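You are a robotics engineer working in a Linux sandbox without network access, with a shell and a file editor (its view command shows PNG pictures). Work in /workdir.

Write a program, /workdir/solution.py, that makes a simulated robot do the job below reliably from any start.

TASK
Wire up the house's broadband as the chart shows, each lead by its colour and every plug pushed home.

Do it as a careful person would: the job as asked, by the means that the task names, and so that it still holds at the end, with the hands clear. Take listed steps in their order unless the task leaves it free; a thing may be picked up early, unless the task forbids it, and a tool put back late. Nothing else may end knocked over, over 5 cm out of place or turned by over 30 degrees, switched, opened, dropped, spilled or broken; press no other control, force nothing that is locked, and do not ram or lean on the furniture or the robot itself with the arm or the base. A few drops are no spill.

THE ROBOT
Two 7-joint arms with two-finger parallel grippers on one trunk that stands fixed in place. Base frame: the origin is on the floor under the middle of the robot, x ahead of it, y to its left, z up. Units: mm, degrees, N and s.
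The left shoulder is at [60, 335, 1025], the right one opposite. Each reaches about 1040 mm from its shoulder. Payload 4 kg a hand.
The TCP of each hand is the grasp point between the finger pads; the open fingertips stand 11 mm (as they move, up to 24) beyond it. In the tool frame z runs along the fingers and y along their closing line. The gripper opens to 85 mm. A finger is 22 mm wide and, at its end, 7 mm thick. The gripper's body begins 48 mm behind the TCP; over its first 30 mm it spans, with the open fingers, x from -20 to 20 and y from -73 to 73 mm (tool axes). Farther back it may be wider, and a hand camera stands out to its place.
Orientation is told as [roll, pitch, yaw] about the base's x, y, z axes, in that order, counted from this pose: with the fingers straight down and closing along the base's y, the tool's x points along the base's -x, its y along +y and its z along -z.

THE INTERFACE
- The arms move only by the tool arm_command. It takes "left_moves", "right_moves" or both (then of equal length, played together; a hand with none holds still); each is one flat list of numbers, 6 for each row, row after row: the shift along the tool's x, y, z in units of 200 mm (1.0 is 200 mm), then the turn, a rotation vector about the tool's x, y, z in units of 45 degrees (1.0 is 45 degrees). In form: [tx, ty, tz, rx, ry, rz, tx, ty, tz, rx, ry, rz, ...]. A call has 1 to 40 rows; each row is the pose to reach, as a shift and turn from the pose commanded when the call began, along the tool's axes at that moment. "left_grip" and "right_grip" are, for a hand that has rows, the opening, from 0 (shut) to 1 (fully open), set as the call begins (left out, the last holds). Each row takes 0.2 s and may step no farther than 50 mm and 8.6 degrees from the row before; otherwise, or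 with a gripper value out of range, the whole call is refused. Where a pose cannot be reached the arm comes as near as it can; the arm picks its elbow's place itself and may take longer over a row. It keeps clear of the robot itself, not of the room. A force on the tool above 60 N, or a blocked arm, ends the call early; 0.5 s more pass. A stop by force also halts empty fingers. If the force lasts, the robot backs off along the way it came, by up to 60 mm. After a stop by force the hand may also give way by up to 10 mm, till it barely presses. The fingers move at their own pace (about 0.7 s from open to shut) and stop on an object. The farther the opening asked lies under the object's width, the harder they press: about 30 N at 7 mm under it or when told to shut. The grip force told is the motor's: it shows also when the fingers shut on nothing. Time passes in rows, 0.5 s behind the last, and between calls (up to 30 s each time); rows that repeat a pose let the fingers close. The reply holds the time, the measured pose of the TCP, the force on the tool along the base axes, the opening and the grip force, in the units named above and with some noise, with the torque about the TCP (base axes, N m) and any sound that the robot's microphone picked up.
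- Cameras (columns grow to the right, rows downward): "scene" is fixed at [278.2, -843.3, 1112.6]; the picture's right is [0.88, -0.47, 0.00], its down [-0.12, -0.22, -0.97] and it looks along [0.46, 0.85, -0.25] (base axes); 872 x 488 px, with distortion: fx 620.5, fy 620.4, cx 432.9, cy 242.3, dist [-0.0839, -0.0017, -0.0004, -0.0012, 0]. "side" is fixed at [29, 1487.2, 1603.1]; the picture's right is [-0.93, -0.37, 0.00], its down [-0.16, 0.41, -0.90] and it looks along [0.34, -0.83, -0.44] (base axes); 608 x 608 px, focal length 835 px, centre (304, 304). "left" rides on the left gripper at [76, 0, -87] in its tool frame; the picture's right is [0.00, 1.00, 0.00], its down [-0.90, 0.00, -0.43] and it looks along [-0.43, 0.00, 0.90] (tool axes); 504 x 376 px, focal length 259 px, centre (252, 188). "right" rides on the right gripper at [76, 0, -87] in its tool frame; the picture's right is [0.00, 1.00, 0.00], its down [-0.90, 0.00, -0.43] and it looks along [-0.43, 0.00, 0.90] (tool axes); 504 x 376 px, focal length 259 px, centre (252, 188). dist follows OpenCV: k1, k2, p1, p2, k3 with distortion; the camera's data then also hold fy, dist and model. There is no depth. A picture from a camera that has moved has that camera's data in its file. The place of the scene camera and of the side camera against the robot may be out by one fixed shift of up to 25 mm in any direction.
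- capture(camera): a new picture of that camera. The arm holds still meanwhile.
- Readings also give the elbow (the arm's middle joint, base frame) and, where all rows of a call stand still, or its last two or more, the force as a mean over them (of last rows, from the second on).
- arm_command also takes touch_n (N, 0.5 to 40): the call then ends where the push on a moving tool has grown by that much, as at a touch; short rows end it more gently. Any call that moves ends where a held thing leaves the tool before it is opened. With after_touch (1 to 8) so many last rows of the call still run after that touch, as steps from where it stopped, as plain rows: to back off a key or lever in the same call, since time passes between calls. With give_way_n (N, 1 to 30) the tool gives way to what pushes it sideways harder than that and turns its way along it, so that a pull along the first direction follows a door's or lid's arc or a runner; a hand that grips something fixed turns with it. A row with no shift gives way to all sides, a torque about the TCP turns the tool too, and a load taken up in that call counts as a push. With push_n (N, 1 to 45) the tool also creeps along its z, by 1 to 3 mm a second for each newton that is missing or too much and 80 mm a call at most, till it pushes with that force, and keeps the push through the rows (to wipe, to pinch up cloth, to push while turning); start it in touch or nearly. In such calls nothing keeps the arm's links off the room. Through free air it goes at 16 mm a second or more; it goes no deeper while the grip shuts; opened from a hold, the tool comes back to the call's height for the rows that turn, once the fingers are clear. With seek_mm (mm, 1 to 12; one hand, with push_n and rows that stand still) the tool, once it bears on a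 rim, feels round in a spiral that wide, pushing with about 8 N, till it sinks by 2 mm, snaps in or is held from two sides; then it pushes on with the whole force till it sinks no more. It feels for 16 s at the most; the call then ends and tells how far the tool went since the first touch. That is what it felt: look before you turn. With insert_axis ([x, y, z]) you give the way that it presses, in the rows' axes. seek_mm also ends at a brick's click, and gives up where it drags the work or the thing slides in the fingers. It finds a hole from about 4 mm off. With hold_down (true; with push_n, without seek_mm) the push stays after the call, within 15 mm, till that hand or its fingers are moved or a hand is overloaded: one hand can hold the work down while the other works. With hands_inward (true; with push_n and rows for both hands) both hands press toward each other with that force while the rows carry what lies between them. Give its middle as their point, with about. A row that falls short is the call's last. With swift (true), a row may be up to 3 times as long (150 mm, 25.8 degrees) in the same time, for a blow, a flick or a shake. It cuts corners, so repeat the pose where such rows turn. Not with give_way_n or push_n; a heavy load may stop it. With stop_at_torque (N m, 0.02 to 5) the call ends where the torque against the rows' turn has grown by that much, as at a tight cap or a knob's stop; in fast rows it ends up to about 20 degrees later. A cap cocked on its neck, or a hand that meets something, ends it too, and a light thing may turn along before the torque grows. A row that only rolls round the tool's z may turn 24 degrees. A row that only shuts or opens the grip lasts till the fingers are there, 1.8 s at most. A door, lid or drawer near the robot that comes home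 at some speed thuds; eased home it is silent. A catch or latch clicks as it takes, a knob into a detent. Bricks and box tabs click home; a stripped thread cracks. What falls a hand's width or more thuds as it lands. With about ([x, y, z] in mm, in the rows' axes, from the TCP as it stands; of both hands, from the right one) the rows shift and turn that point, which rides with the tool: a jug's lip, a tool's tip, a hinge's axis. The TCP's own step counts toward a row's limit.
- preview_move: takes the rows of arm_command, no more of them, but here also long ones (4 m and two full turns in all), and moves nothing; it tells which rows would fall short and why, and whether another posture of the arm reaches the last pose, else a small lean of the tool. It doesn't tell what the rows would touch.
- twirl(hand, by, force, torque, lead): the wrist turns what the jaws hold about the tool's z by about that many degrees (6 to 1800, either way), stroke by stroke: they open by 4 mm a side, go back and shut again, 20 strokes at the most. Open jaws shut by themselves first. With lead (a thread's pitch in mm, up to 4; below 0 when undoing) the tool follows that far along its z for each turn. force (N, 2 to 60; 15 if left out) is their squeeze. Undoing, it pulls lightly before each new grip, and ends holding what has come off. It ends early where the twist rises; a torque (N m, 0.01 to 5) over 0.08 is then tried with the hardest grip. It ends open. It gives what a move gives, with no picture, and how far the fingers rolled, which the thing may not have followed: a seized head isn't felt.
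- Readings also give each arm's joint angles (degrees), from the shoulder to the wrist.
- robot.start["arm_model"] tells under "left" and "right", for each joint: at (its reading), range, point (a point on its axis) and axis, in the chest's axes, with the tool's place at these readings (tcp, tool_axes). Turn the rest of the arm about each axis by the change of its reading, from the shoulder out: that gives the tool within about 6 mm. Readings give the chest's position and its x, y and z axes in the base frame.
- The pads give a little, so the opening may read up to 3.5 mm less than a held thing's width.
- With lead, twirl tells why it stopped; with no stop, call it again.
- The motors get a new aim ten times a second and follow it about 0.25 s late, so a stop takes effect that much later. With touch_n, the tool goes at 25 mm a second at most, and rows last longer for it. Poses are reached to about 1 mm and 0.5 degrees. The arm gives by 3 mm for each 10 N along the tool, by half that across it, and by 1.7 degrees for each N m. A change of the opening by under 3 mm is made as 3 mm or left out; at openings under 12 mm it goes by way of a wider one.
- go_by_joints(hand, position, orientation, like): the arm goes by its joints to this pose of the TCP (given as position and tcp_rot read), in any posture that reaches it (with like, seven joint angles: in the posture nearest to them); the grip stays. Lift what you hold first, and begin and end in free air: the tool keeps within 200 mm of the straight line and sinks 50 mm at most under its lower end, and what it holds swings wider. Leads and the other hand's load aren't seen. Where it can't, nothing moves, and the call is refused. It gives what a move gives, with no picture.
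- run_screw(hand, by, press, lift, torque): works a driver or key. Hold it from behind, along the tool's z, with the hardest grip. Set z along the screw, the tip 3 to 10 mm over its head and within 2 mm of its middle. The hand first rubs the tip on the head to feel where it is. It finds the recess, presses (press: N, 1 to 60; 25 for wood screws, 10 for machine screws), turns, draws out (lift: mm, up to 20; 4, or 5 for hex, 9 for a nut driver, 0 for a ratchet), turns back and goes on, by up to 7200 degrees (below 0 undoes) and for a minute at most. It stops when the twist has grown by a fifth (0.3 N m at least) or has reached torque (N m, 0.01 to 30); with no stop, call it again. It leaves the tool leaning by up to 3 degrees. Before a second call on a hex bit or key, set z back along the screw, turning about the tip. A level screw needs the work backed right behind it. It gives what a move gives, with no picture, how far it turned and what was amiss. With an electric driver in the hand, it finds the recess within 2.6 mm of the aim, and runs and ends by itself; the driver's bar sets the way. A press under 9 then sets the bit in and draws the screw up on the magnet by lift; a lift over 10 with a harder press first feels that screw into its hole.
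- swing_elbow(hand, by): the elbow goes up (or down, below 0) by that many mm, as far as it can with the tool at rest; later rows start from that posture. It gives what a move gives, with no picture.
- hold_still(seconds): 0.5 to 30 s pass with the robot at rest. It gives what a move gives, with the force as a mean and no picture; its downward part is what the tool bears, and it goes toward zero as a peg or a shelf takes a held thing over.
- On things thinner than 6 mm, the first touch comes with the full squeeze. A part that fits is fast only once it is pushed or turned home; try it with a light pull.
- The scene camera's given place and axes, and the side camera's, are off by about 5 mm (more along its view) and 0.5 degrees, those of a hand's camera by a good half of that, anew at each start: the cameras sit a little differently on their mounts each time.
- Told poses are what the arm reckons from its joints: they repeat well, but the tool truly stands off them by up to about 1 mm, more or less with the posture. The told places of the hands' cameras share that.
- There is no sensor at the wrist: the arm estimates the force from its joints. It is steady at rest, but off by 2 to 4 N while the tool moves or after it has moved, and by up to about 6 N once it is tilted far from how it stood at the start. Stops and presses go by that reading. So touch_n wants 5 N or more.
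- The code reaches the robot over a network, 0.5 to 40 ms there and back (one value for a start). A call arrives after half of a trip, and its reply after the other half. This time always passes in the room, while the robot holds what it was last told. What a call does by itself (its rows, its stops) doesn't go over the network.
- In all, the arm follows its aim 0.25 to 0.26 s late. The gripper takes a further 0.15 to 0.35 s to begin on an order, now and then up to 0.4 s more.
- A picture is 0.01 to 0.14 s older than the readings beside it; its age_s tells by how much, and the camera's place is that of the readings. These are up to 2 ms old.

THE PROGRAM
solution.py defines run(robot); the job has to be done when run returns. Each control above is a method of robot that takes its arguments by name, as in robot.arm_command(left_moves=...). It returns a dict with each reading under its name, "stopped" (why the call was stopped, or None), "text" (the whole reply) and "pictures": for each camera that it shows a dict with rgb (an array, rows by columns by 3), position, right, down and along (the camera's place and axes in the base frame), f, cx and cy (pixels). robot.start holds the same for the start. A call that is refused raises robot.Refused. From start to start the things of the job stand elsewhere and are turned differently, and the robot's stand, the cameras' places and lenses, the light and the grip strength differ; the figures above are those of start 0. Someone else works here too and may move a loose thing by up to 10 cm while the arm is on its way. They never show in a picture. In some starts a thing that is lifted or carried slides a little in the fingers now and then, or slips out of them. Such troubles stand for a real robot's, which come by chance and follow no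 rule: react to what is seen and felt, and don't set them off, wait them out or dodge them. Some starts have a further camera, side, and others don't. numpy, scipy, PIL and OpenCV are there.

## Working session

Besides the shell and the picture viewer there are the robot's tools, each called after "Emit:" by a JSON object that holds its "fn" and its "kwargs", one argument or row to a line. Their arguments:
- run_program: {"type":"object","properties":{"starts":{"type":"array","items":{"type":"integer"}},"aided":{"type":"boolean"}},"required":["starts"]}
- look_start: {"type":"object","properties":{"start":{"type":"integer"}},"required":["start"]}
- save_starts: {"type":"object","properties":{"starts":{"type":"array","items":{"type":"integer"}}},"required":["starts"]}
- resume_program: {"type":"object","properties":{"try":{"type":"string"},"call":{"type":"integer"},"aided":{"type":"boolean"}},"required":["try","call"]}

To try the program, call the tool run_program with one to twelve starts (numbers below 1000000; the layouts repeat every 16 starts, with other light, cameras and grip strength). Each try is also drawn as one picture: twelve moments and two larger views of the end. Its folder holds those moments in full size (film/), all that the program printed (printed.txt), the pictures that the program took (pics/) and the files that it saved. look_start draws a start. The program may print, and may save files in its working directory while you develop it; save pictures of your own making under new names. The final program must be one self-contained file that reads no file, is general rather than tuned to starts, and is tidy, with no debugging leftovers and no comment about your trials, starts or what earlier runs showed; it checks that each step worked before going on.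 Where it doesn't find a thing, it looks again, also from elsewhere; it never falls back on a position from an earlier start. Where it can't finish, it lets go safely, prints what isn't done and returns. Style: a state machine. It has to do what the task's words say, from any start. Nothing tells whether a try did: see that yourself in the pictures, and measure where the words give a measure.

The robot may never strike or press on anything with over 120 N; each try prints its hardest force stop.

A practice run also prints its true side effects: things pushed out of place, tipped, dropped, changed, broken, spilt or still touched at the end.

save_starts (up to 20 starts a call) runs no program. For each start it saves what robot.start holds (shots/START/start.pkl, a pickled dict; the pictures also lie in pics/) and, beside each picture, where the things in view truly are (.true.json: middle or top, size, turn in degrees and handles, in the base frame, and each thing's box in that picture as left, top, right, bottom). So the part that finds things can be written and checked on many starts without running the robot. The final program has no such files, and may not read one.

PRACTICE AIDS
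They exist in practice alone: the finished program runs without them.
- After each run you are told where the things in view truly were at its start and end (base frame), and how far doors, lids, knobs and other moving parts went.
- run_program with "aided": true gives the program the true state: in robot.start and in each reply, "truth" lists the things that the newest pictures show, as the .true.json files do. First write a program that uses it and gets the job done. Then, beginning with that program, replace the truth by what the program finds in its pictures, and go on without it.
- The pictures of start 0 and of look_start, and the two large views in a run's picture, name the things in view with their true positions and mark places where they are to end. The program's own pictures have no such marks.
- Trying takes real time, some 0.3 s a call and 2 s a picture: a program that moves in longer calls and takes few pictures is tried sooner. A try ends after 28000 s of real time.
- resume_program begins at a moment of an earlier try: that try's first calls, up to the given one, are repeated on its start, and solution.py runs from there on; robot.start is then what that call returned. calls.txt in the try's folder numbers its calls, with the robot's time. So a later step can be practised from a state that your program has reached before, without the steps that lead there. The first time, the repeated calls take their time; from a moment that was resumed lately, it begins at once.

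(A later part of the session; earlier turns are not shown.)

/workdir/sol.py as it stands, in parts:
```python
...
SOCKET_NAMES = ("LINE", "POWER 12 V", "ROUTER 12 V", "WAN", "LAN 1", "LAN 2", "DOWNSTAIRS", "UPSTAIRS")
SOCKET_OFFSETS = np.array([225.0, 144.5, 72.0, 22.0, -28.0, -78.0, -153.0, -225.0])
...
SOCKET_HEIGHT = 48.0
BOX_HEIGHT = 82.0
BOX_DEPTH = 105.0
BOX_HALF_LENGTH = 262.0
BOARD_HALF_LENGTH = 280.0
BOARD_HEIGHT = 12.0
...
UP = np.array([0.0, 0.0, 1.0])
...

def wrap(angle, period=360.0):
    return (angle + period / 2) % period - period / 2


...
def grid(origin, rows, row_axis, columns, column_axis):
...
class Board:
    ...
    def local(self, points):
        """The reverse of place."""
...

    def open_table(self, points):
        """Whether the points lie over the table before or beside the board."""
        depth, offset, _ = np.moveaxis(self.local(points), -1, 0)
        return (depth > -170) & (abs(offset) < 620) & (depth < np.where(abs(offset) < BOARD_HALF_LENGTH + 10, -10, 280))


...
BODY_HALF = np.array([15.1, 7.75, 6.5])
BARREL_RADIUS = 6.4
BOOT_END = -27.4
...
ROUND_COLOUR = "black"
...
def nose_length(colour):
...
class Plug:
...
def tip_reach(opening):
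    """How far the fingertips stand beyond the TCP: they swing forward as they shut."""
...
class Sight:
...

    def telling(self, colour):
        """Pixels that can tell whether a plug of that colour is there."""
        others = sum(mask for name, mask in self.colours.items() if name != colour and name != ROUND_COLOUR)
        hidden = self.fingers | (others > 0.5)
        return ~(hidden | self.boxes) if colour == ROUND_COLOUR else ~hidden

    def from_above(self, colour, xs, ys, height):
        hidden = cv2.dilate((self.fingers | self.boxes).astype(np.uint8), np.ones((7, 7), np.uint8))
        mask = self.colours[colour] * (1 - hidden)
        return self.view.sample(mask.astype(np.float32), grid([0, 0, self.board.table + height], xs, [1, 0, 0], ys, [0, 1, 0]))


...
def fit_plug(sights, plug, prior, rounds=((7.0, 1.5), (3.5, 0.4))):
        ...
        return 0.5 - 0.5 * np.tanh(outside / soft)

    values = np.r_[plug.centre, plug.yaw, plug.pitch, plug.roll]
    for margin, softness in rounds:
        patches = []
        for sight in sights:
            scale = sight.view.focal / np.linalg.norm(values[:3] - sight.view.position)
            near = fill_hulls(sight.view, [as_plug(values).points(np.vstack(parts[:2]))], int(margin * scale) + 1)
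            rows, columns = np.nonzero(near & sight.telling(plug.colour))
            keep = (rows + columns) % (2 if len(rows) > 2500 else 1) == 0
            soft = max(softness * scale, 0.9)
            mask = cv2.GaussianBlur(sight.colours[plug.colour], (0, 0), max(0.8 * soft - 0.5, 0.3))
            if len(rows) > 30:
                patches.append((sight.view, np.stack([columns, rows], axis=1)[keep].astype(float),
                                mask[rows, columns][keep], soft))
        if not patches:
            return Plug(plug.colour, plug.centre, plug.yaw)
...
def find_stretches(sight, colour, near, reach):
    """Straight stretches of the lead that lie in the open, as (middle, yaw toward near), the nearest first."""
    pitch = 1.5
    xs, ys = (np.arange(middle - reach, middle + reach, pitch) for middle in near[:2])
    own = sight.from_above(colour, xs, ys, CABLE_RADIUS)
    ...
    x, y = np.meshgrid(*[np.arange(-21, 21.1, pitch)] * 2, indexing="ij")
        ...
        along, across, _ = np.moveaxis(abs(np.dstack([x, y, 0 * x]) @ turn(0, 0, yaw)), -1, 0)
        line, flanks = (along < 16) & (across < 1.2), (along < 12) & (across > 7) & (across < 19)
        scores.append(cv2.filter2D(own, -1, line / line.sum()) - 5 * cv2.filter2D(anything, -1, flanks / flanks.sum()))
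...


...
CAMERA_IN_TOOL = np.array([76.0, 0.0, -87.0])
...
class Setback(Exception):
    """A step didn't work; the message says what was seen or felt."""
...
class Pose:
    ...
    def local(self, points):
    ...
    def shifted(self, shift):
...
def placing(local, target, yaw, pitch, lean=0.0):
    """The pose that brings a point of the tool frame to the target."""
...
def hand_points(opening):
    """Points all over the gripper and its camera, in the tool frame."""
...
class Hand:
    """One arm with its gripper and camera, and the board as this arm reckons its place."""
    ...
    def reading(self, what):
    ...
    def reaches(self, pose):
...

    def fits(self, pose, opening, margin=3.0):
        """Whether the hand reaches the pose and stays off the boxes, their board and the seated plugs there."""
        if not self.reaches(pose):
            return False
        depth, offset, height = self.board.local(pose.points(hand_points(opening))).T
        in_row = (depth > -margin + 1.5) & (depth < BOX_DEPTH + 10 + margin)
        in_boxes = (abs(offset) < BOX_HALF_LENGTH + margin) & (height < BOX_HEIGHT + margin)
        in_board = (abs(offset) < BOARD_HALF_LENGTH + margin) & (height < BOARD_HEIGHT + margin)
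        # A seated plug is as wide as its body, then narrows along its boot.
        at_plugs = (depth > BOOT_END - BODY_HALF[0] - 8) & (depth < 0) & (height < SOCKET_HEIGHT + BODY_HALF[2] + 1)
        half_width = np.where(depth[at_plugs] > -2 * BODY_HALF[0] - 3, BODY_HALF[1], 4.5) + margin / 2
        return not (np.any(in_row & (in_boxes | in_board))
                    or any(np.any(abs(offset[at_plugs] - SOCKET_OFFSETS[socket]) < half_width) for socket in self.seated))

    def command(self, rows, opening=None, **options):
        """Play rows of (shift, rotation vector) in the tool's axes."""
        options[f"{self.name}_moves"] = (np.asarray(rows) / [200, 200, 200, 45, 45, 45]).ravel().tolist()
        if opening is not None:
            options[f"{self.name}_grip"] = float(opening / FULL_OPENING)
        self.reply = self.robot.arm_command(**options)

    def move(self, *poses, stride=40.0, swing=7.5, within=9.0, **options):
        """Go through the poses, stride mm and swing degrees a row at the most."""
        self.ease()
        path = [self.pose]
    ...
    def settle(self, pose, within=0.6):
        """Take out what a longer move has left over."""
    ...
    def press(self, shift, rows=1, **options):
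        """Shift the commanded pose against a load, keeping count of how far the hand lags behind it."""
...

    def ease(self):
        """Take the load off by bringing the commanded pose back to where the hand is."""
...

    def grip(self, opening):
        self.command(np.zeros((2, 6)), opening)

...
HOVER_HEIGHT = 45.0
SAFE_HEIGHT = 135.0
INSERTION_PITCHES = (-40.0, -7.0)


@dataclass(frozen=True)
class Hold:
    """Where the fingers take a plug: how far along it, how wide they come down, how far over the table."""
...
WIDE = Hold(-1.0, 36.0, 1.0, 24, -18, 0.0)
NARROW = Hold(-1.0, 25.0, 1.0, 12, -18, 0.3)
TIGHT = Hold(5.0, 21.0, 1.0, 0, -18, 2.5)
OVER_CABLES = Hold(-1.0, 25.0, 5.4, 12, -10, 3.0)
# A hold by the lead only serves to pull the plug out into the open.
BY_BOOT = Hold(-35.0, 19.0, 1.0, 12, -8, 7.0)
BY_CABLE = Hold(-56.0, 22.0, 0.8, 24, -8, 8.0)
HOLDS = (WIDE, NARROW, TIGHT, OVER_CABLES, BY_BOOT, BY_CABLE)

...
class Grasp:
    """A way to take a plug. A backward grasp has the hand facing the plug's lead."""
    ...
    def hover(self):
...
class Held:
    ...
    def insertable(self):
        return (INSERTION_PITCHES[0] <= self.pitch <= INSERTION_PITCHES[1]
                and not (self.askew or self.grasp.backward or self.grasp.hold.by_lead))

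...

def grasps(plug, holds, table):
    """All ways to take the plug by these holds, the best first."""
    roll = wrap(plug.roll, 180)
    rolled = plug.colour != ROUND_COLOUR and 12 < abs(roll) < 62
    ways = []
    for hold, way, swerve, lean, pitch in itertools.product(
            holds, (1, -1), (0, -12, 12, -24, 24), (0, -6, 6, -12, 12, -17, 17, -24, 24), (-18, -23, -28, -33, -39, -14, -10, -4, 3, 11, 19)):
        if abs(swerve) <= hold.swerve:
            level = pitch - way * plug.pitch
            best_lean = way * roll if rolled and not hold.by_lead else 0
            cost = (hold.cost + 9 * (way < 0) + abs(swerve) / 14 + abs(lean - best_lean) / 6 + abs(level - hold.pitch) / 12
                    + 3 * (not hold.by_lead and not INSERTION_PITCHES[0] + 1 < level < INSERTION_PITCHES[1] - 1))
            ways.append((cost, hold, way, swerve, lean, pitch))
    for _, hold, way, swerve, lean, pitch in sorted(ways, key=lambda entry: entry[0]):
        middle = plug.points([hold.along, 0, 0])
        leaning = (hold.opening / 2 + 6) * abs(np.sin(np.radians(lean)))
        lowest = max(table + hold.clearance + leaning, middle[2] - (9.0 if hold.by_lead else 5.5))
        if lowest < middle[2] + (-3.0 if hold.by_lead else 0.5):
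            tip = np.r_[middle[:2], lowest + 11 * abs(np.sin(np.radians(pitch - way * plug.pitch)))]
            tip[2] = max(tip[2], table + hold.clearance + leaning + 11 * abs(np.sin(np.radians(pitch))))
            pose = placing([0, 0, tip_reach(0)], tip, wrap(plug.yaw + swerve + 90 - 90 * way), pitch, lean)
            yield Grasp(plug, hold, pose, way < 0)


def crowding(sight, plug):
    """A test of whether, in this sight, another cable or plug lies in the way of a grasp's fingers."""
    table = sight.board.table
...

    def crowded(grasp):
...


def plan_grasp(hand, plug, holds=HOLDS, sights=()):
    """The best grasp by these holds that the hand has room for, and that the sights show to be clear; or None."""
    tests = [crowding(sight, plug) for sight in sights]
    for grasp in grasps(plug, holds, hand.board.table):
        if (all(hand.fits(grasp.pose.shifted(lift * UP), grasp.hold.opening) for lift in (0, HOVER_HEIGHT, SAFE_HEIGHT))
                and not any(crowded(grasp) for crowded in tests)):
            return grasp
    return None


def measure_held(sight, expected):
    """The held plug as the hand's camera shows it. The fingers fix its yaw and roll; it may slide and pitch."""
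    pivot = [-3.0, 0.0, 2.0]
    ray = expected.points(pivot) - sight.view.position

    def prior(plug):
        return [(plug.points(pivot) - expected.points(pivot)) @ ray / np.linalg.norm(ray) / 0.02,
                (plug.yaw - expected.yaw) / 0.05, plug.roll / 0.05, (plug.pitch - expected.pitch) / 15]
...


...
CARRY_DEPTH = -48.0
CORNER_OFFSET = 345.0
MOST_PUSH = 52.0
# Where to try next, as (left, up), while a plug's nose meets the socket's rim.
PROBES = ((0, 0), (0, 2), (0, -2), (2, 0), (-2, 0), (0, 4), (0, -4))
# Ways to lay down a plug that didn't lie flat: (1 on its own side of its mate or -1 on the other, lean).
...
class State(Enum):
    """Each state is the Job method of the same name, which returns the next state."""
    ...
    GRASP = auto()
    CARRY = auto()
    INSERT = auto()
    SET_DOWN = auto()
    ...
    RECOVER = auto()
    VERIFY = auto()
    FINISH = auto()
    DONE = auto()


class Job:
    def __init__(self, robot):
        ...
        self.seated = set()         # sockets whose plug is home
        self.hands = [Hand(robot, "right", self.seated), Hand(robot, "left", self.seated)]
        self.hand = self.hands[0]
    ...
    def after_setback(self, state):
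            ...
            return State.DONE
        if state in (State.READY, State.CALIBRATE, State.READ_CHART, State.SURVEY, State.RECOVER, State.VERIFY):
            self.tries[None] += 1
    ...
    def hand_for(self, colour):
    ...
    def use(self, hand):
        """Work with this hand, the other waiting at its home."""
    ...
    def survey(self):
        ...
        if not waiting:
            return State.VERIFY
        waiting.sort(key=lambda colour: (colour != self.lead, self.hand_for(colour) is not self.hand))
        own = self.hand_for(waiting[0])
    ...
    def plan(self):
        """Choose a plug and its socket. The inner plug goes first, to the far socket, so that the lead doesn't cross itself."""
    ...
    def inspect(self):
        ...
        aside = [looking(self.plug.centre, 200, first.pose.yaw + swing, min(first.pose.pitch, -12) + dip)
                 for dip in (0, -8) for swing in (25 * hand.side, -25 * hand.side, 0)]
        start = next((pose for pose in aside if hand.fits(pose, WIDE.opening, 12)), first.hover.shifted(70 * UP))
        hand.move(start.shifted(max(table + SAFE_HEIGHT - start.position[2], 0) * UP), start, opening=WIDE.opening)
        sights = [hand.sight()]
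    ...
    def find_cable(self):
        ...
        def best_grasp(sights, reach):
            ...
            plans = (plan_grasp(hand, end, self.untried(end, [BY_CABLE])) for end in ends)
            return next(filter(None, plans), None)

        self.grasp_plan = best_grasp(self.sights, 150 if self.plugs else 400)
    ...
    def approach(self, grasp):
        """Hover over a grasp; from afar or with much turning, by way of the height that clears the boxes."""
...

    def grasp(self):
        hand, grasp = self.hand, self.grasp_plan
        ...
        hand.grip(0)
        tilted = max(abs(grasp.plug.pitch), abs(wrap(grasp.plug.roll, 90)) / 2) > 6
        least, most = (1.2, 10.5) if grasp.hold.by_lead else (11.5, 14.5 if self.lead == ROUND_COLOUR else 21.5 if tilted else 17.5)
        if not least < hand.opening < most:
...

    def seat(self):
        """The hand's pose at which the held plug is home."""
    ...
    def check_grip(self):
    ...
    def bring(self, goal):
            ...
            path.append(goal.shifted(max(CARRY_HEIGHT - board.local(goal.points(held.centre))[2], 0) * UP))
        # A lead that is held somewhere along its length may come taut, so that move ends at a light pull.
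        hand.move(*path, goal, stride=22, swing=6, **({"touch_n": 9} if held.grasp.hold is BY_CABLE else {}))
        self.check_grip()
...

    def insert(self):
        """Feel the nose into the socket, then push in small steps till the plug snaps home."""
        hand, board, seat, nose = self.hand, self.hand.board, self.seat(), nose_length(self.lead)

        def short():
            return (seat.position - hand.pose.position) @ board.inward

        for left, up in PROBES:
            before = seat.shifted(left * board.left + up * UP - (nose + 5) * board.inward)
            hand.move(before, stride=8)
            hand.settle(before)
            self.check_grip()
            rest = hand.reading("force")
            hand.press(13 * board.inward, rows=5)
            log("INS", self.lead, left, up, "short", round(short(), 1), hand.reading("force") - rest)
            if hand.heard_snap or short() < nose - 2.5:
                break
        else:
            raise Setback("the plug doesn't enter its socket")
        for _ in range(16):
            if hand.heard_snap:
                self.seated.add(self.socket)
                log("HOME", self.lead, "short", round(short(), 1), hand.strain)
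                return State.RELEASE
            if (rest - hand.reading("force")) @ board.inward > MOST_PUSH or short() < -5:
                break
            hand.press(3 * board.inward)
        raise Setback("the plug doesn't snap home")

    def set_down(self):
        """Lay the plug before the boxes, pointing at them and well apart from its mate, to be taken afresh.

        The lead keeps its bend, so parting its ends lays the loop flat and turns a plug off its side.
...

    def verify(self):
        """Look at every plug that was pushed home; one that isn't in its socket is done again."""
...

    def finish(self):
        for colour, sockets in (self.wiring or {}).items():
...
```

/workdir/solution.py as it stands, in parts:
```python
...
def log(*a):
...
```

```bash
cd /workdir && python3 - <<'EOF'
def sub(p, *pairs):
    s=open(p).read()
    for a,b in pairs:
        if isinstance(a,tuple):
            i=s.index(a[0]); j=s.index(a[1],i); s=s[:i]+b+s[j:]
        else:
            assert s.count(a)==1,(p,a,s.count(a)); s=s.replace(a,b)
    open(p,'w').write(s)

sub('src/p2_board.py',
("""    def open_table(self, points):""","""    def blocks(self, points, margin):
        \"\"\"Whether any of the points lies within the margin of the boxes or of their board.\"\"\"
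        depth, offset, height = self.local(points).T
        in_row = (depth > 1.5 - margin) & (depth < BOX_DEPTH + 10 + margin)
        in_boxes = (abs(offset) < BOX_HALF_LENGTH + margin) & (height < BOX_HEIGHT + margin)
        in_board = (abs(offset) < BOARD_HALF_LENGTH + margin) & (height < BOARD_HEIGHT + margin)
        return np.any(in_row & (in_boxes | in_board))

    def open_table(self, points):"""))

sub('src/p3_plugs.py',
(("    def telling(self, colour):","    def from_above"),'''    def telling(self, plug):
        """Pixels that can tell whether the plug is there. The boxes are dark, and may hide a plug beside them."""
        others = sum(mask for name, mask in self.colours.items() if name not in (plug.colour, ROUND_COLOUR))
        hidden = self.fingers | (others > 0.5)
        if plug.colour == ROUND_COLOUR or self.board.local(plug.centre)[0] > -15:
            hidden |= self.boxes
        return ~hidden

'''),
("sight.telling(plug.colour)","sight.telling(plug)"),
("(across > 7) & (across < 19)","(across > 5.5) & (across < 19)"))

sub('src/p4_hand.py',
(("    def fits(self","    def command("),'''    def fits(self, pose, opening, margin=3.0):
        """Whether the hand reaches the pose and stays off the boxes, their board and the seated plugs there."""
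        if not self.reaches(pose):
            return False
        points = pose.points(hand_points(opening))
        depth, offset, height = self.board.local(points).T
        level = (depth > BOOT_END - BODY_HALF[0] - 8) & (depth < 0) & (height < SOCKET_HEIGHT + BODY_HALF[2] + 1)
        by_body = depth[level] > -2 * BODY_HALF[0] - 3
        half_width = np.where(by_body, BODY_HALF[1], 4.5) + margin / 2
        return not (any(np.any(abs(offset[level] - SOCKET_OFFSETS[socket]) < half_width) for socket in self.seated)
                    or self.board.blocks(points, margin))

    def under_lead(self, pose, opening):
        """Whether the lead of a seated plug hangs over or between the fingers."""
        half = opening / 2 + 8
        tips = grid([0, 0, 15], np.array([-11.0, 0, 11]), [1, 0, 0], np.arange(-half, half + 1, 4), [0, 1, 0])
        depth, offset, _ = self.board.local(pose.points(tips)).T
        return any(np.any((abs(offset - SOCKET_OFFSETS[socket]) < 5) & (depth < 0)) for socket in self.seated)

    def sees(self, pose, target):
        """Whether the boxes leave the camera a free view of the target."""
        return not self.board.blocks(np.linspace(pose.points(CAMERA_IN_TOOL), target, 40)[:-5], 8)

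'''),
(("    def ease(self):","    def grip("),'''    def push(self, way, lag):
        """Push along the way till the hand lags that far behind its commanded pose: about 2 N for each mm."""
        for _ in range(4):
            missing = lag - self.strain @ way
            if missing > 1.5:
                self.press(missing * way, rows=int(missing / 3) + 1)

    def ease(self):
        """Take nearly all load off, by bringing the commanded pose back toward where the hand is."""
        if np.linalg.norm(self.strain) > 1.5:
            self.press(-0.88 * self.strain, rows=2)
        self.strain = np.zeros(3)

'''))

sub('src/p5_grasp.py',
("TIGHT = Hold(5.0, 21.0, 1.0, 0, -18, 2.5)\n",""),
("""# A hold by the lead only serves to pull the plug out into the open.
""","""# These holds only serve to pull the plug out into the open.
BY_FRONT = Hold(6.0, 21.0, 1.0, 0, -18, 6.0)
"""),
("HOLDS = (WIDE, NARROW, TIGHT, OVER_CABLES, BY_BOOT","HOLDS = (WIDE, NARROW, OVER_CABLES, BY_FRONT, BY_BOOT"),
("""        return (INSERTION_PITCHES[0] <= self.pitch <= INSERTION_PITCHES[1]
                and not (self.askew or self.grasp.backward or self.grasp.hold.by_lead))""",
"""        return (INSERTION_PITCHES[0] <= self.pitch <= INSERTION_PITCHES[1]
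                and self.grasp.hold in (WIDE, NARROW, OVER_CABLES) and not (self.askew or self.grasp.backward))"""),
(("def grasps(","def crowding("),'''def grasps(plug, holds, table):
    """All ways to take the plug by these holds, the best first."""
    roll = wrap(plug.roll, 180)
    rolled = plug.colour != ROUND_COLOUR and 12 < abs(roll) < 62
    ways = []
    for hold, way, swerve, lean, pitch in itertools.product(holds, (1, -1), SWERVES, LEANS, PITCHES):
        if abs(swerve) <= hold.swerve:
            level = pitch - way * plug.pitch
            best_lean = way * roll if rolled and not hold.by_lead else 0
            cost = (hold.cost + 9 * (way < 0) + abs(swerve) / 14 + abs(level - hold.pitch) / 12
                    + abs(lean - best_lean) * (hold.opening + 12) / 240
                    + 3 * (not hold.by_lead and not INSERTION_PITCHES[0] + 1 < level < INSERTION_PITCHES[1] - 1))
            ways.append((cost, hold, way, swerve, lean, pitch))
    for _, hold, way, swerve, lean, pitch in sorted(ways, key=lambda entry: entry[0]):
        middle = plug.points([hold.along, 0, 0])
        floor = table + hold.clearance + (hold.opening / 2 + 6) * sine(lean)
        lowest = max(floor, middle[2] - (9.0 if hold.by_lead else 5.5))
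        # On what is round, the fingertips must come below the middle, or they ride over it.
        limit = -3.0 if hold.by_lead else -0.8 - BARREL_RADIUS * sine(lean) if plug.colour == ROUND_COLOUR else 0.5
        if lowest < middle[2] + limit:
            tip = np.r_[middle[:2], max(lowest + 11 * sine(pitch - way * plug.pitch), floor + 11 * sine(pitch))]
            pose = placing([0, 0, tip_reach(0)], tip, wrap(plug.yaw + swerve + 90 - 90 * way), pitch, lean)
            yield Grasp(plug, hold, pose, way < 0)


'''),
("""INSERTION_PITCHES = (-40.0, -7.0)
""","""INSERTION_PITCHES = (-40.0, -7.0)
SWERVES = (0, -12, 12, -24, 24)
LEANS = (0, -6, 6, -12, 12, -17, 17, -24, 24)
PITCHES = (-18, -23, -28, -33, -39, -14, -10, -4, 3, 11, 19)
"""),
(("def plan_grasp(","def measure_held("),'''def plan_grasp(hand, plug, holds=HOLDS, sights=()):
    """The best grasp by these holds that the hand has room for, and that the sights show to be clear; or None.

    A hold by the lead that would catch a seated plug's lead too comes last.
    """
    tests = [crowding(sight, plug) for sight in sights]
    last_resort = None
    for grasp in grasps(plug, holds, hand.board.table):
        if (all(hand.fits(grasp.pose.shifted(lift * UP), grasp.hold.opening) for lift in (0, 20, HOVER_HEIGHT, SAFE_HEIGHT))
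                and not any(crowded(grasp) for crowded in tests)):
            if not (grasp.hold.by_lead and hand.under_lead(grasp.pose, grasp.hold.opening)):
                return grasp
            last_resort = last_resort or grasp
    return last_resort


'''))

sub('src/p1_base.py',
("def wrap(angle","def sine(angle):\n    \"\"\"The size of the sine, without its sign.\"\"\"\n    return abs(np.sin(np.radians(angle)))\n\n\ndef wrap(angle"))

sub('src/p6_job.py',
("MOST_PUSH = 52.0\n","""# A plug that is further than this from home and won't go on under a light push has met the rim or is jammed.
ENTERED = 5.5
LIGHT_PUSH = 19.0
MOST_PUSH = 48.0
"""),
("# Where to try next, as (left, up), while a plug's nose meets the socket's rim.\n","# Where to try next then, as (left, up).\n"),
("    CARRY = auto()\n","    SWEEP = auto()\n    CARRY = auto()\n"),
("    VERIFY = auto()\n","    SECURE = auto()\n"),
("State.RECOVER, State.VERIFY):","State.RECOVER, State.SECURE):"),
("            return State.VERIFY\n","            return State.SECURE\n"),
("""        self.hands = [Hand(""","""        self.firm = {}              # socket -> how far the hand lagged while it pushed the plug right home
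        self.to_secure = []         # sockets whose plug is still to get its last push
        self.hands = [Hand("""),
("""                 for dip in (0, -8) for swing in (25 * hand.side, -25 * hand.side, 0)]
        start = next((pose for pose in aside if hand.fits(pose, WIDE.opening, 12)), first.hover.shifted(70 * UP))
""","""                 for dip in (0, -8) for swing in hand.side * np.array([25, -25, 45, -45, 0])]
        start = next((pose for pose in aside if hand.fits(pose, WIDE.opening, 12) and hand.sees(pose, self.plug.centre)),
                     first.hover.shifted(70 * UP))
"""),
("""            return next(filter(None, plans), None)
""","""            return next((plan for plan in plans if plan and not hand.under_lead(plan.pose, BY_CABLE.opening)), None)
"""),
(("    def grasp(self):","        tilted = "),'''    def straddle(self, grasp):
        """Bring the open fingers down on either side of what they are to take."""
        self.approach(grasp)
        self.hand.move(grasp.pose, stride=5, touch_n=6, within=2.5)
        self.hand.settle(grasp.pose, 1.0)

    def grasp(self):
        hand, grasp = self.hand, self.grasp_plan
        self.straddle(grasp)
        if grasp.hold.by_lead and hand.under_lead(grasp.pose, grasp.hold.opening):
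            return State.SWEEP
        hand.grip(0)
'''),
("""    def seat(self):""",'''    def sweep(self):
        """A cable under a seated plug's lead can't be lifted, so the open fingers push it out sideways."""
        hand, board = self.hand, self.hand.board
        offset = board.local(self.grasp_plan.plug.centre)[1]
        away = min(offset - SOCKET_OFFSETS[list(self.seated)], key=abs)
        hand.press(np.copysign(60, away) * board.left - 10 * board.inward, rows=12, touch_n=10)
        return State.RELEASE

    def seat(self):'''),
("""if held.grasp.hold is BY_CABLE else {}""","""if held.grasp.hold.by_lead else {}"""),
("# A lead that is held somewhere along its length may come taut,","# A lead that is held by its cable may be caught or come taut,"),
(("    def insert(self):","    def set_down("),'''    def insert(self):
        """Feel the nose into the socket, push in small steps till the plug snaps, and then on to the bottom."""
        hand, board, seat = self.hand, self.hand.board, self.seat()

        def short():
            return (seat.position - hand.pose.position) @ board.inward

        for left, up in PROBES:
            before = seat.shifted(left * board.left + up * UP - (nose_length(self.lead) + 5) * board.inward)
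            hand.move(before, stride=8)
            hand.settle(before)
            self.check_grip()
            rest = hand.reading("force")
            hand.press(13 * board.inward, rows=5)
            for _ in range(16):
                push = (rest - hand.reading("force")) @ board.inward
                log("INS", self.lead, left, up, "short", round(short(), 1), round(push))
                if hand.heard_snap:
                    self.firm[self.socket] = min(hand.strain @ board.inward + 6, 15)
                    hand.push(board.inward, self.firm[self.socket])
                    self.seated.add(self.socket)
                    self.to_secure = sorted(self.seated, reverse=hand.side > 0)
                    log("HOME", self.lead, "short", round(short(), 1), hand.strain)
                    return State.RELEASE
                if push > (LIGHT_PUSH if short() > ENTERED else MOST_PUSH) or short() < -5:
                    break
                hand.press(3 * board.inward)
            if short() <= ENTERED:
                raise Setback("the plug doesn't snap home")
        raise Setback("the plug doesn't enter its socket")

'''),
(("    def verify(self):","    def finish("),'''    def secure(self):
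        """Give the next plug a last firm push, as a pull on its lead may have eased it out. One that is gone is done again."""
        if not self.to_secure:
            return State.FINISH
        socket = self.to_secure.pop()
        self.lead = next(colour for colour, sockets in self.wiring.items() if socket in sockets)
        hand = self.use(self.hand_for(self.lead))
        board = hand.board
        plug = Plug(self.lead, board.socket(socket) - BODY_HALF[0] * board.inward, board.yaw)
        grasp = next(grasp for grasp in grasps(plug, [NARROW], board.table) if hand.reaches(grasp.pose))
        self.straddle(grasp)
        hand.grip(0)
        if hand.opening < LEAST_PLUG_WIDTH:
            self.seated.remove(socket)
            raise Setback(f"the plug is no longer in {SOCKET_NAMES[socket]}")
        log("SECURE", self.lead, socket, hand.opening, hand.pose.position)
        hand.push(board.inward, self.firm[socket])
        hand.ease()
        log("SECURED", self.lead, socket, hand.pose.position)
        hand.grip(NARROW.opening)
        hand.move(grasp.hover, stride=12)
        return State.SECURE

'''),
("else (11.5, 14.5 if","else (LEAST_PLUG_WIDTH, 14.5 if"),
("CORNER_OFFSET = 345.0\n","CORNER_OFFSET = 345.0\nLEAST_PLUG_WIDTH = 11.5\n"))
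EOF
cat > build.sh <<'EOF'
#!/bin/bash
# build.sh dev: with logging; build.sh: the final program (log(...) lines stripped)
cd /workdir; cat src/p*.py | grep -vE '^\s+log\(' > sol.py
if [ $# = 0 ]; then cp sol.py solution.py; else cat src/p*.py > solution.py; fi
for f in "$@"; do cat src/$f.py >> solution.py; done
python3 -m py_compile solution.py
EOF
cat > lg.sh <<'EOF'
#!/bin/bash
grep -E "^(STATE (grasp|set_down|recover|sweep)|SETBACK|HELD|HOME|SECURE|real|Traceback|NOTE)" runs/$1/log.txt | sed -e 's/np.float64//g; s/array//g; s/  */ /g' | cut -c1-${2:-130}
EOF
./build.sh dev && python3 t_map.py && python3 t_plan.py 2>&1 | head -16; python3 -m pyflakes sol.py 2>&1 | head
```

```text
[4, 5, 6] offsets -150 .. -310 yaws -20 -40 -60
-22 ##bcc################  ##cccc###############  .bcccc###############
-28 ##bcc################  ##ccc################  bbccc################
-34 ##bb#################  ##ccc################  #bbccs###############
-42 ##bb#################  ##cbs################  #bccs################
-52 ###b#################  ##cb#################  #bccs################
-64 #####################  #####################  ##c##################
[4, 5, 7] offsets -150 .. -310 yaws -20 -40 -60
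-22 ######bbc##bcc#######  #######bb##cccc######  #######bbbbcccc######
-28 ######bbc##bcc#######  #######bb##ccc#######  #######bbbbccc#######
-34 #######bc##bb########  #######bb##ccc#######  #######bb#bcccs######
-42 #######b###bb########  ###########cbs#######  ##########bccs#######
-52 ############b########  ###########cb########  ###########ccs#######
-64 #####################  #####################  ###########c#########
0 bla h0 p-18 sw-12 l0 0.0s | yel h0 p-18 sw0 l0 0.0s | gre h0 p-18 sw0 l0 0.0s | blu h0 p-18 sw0 l0 0.0s
1 bla h0 p-18 sw0 l0 0.0s | yel h0 p-18 sw0 l0 0.0s | gre h0 p-18 sw0 l0 0.0s | blu h0 p-18 sw0 l0 0.0s
2 bla h0 p-10 sw0 l0 0.0s | yel h0 p-18 sw0 l0 0.0s | gre h0 p-18 sw0 l0 0.0s | blu h0 p-28 sw0 l0 0.0s
3 bla h1 p-18 sw-12 l0 0.0s | yel h0 p-18 sw0 l0 0.0s | gre h0 p-18 sw0 l0 0.0s | blu h0 p-18 sw0 l0 0.0s
4 bla h0 p-18 sw0 l0 0.0s | yel h0 p-18 sw0 l0 0.0s | gre h0 p-23 sw0 l0 0.0s | blu h0 p-18 sw0 l0 0.0s
5 bla h0 p-18 sw0 l0 0.0s | yel h0 p-28 sw0 l0 0.0s | gre h1 p-23 sw0 l0 0.0s | blu h0 p-23 sw0 l0 0.0s
6 bla h0 p-18 sw0 l0 0.0s | yel h0 p-28 sw-24 l-6 0.0s | gre h0 p-18 sw0 l0 0.0s | blu h0 p-23 sw0 l0 0.0s
7 bla h0 p-18 sw0 l0 0.0s | yel h0 p-23 sw-24 l0 0.0s | gre h0 p-18 sw0 l0 0.0s | blu h0 p-33 sw0 l0 0.0s
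9 bla h0 p-18 sw0 l0 0.0s | yel h0 p-18 sw0 l0 0.0s | gre h0 p-18 sw0 l0 0.0s | blu h0 p-18 sw0 l0 0.0s
10 bla h0 p-23 sw-24 l-6 0.0s | yel h0 p-18 sw0 l0 0.0s | gre h0 p-23 sw24 l0 0.0s | blu h0 p-18 sw0 l0 0.0s
12 bla h0 p-18 sw0 l0 0.0s | yel h0 p-18 sw0 l0 0.0s | gre h1 p-14 sw0 l12 0.0s | blu h0 p-28 sw0 l0 0.0s
13 bla h1 p-18 sw0 l-6 0.0s | yel h0 p-28 sw0 l0 0.0s | gre h0 p-23 sw24 l6 0.0s | blu h0 p-18 sw0 l0 0.0s
14 bla h1 p-18 sw0 l0 0.0s | yel h0 p-33 sw0 l0 0.0s | gre h0 p-18 sw0 l0 0.0s | blu h0 p-28 sw0 l0 0.0s
h0 p-18 sw0 l12
h1 p-18 sw0 l0
None 0.24249053001403809
python3.13: No module named pyflakes
```

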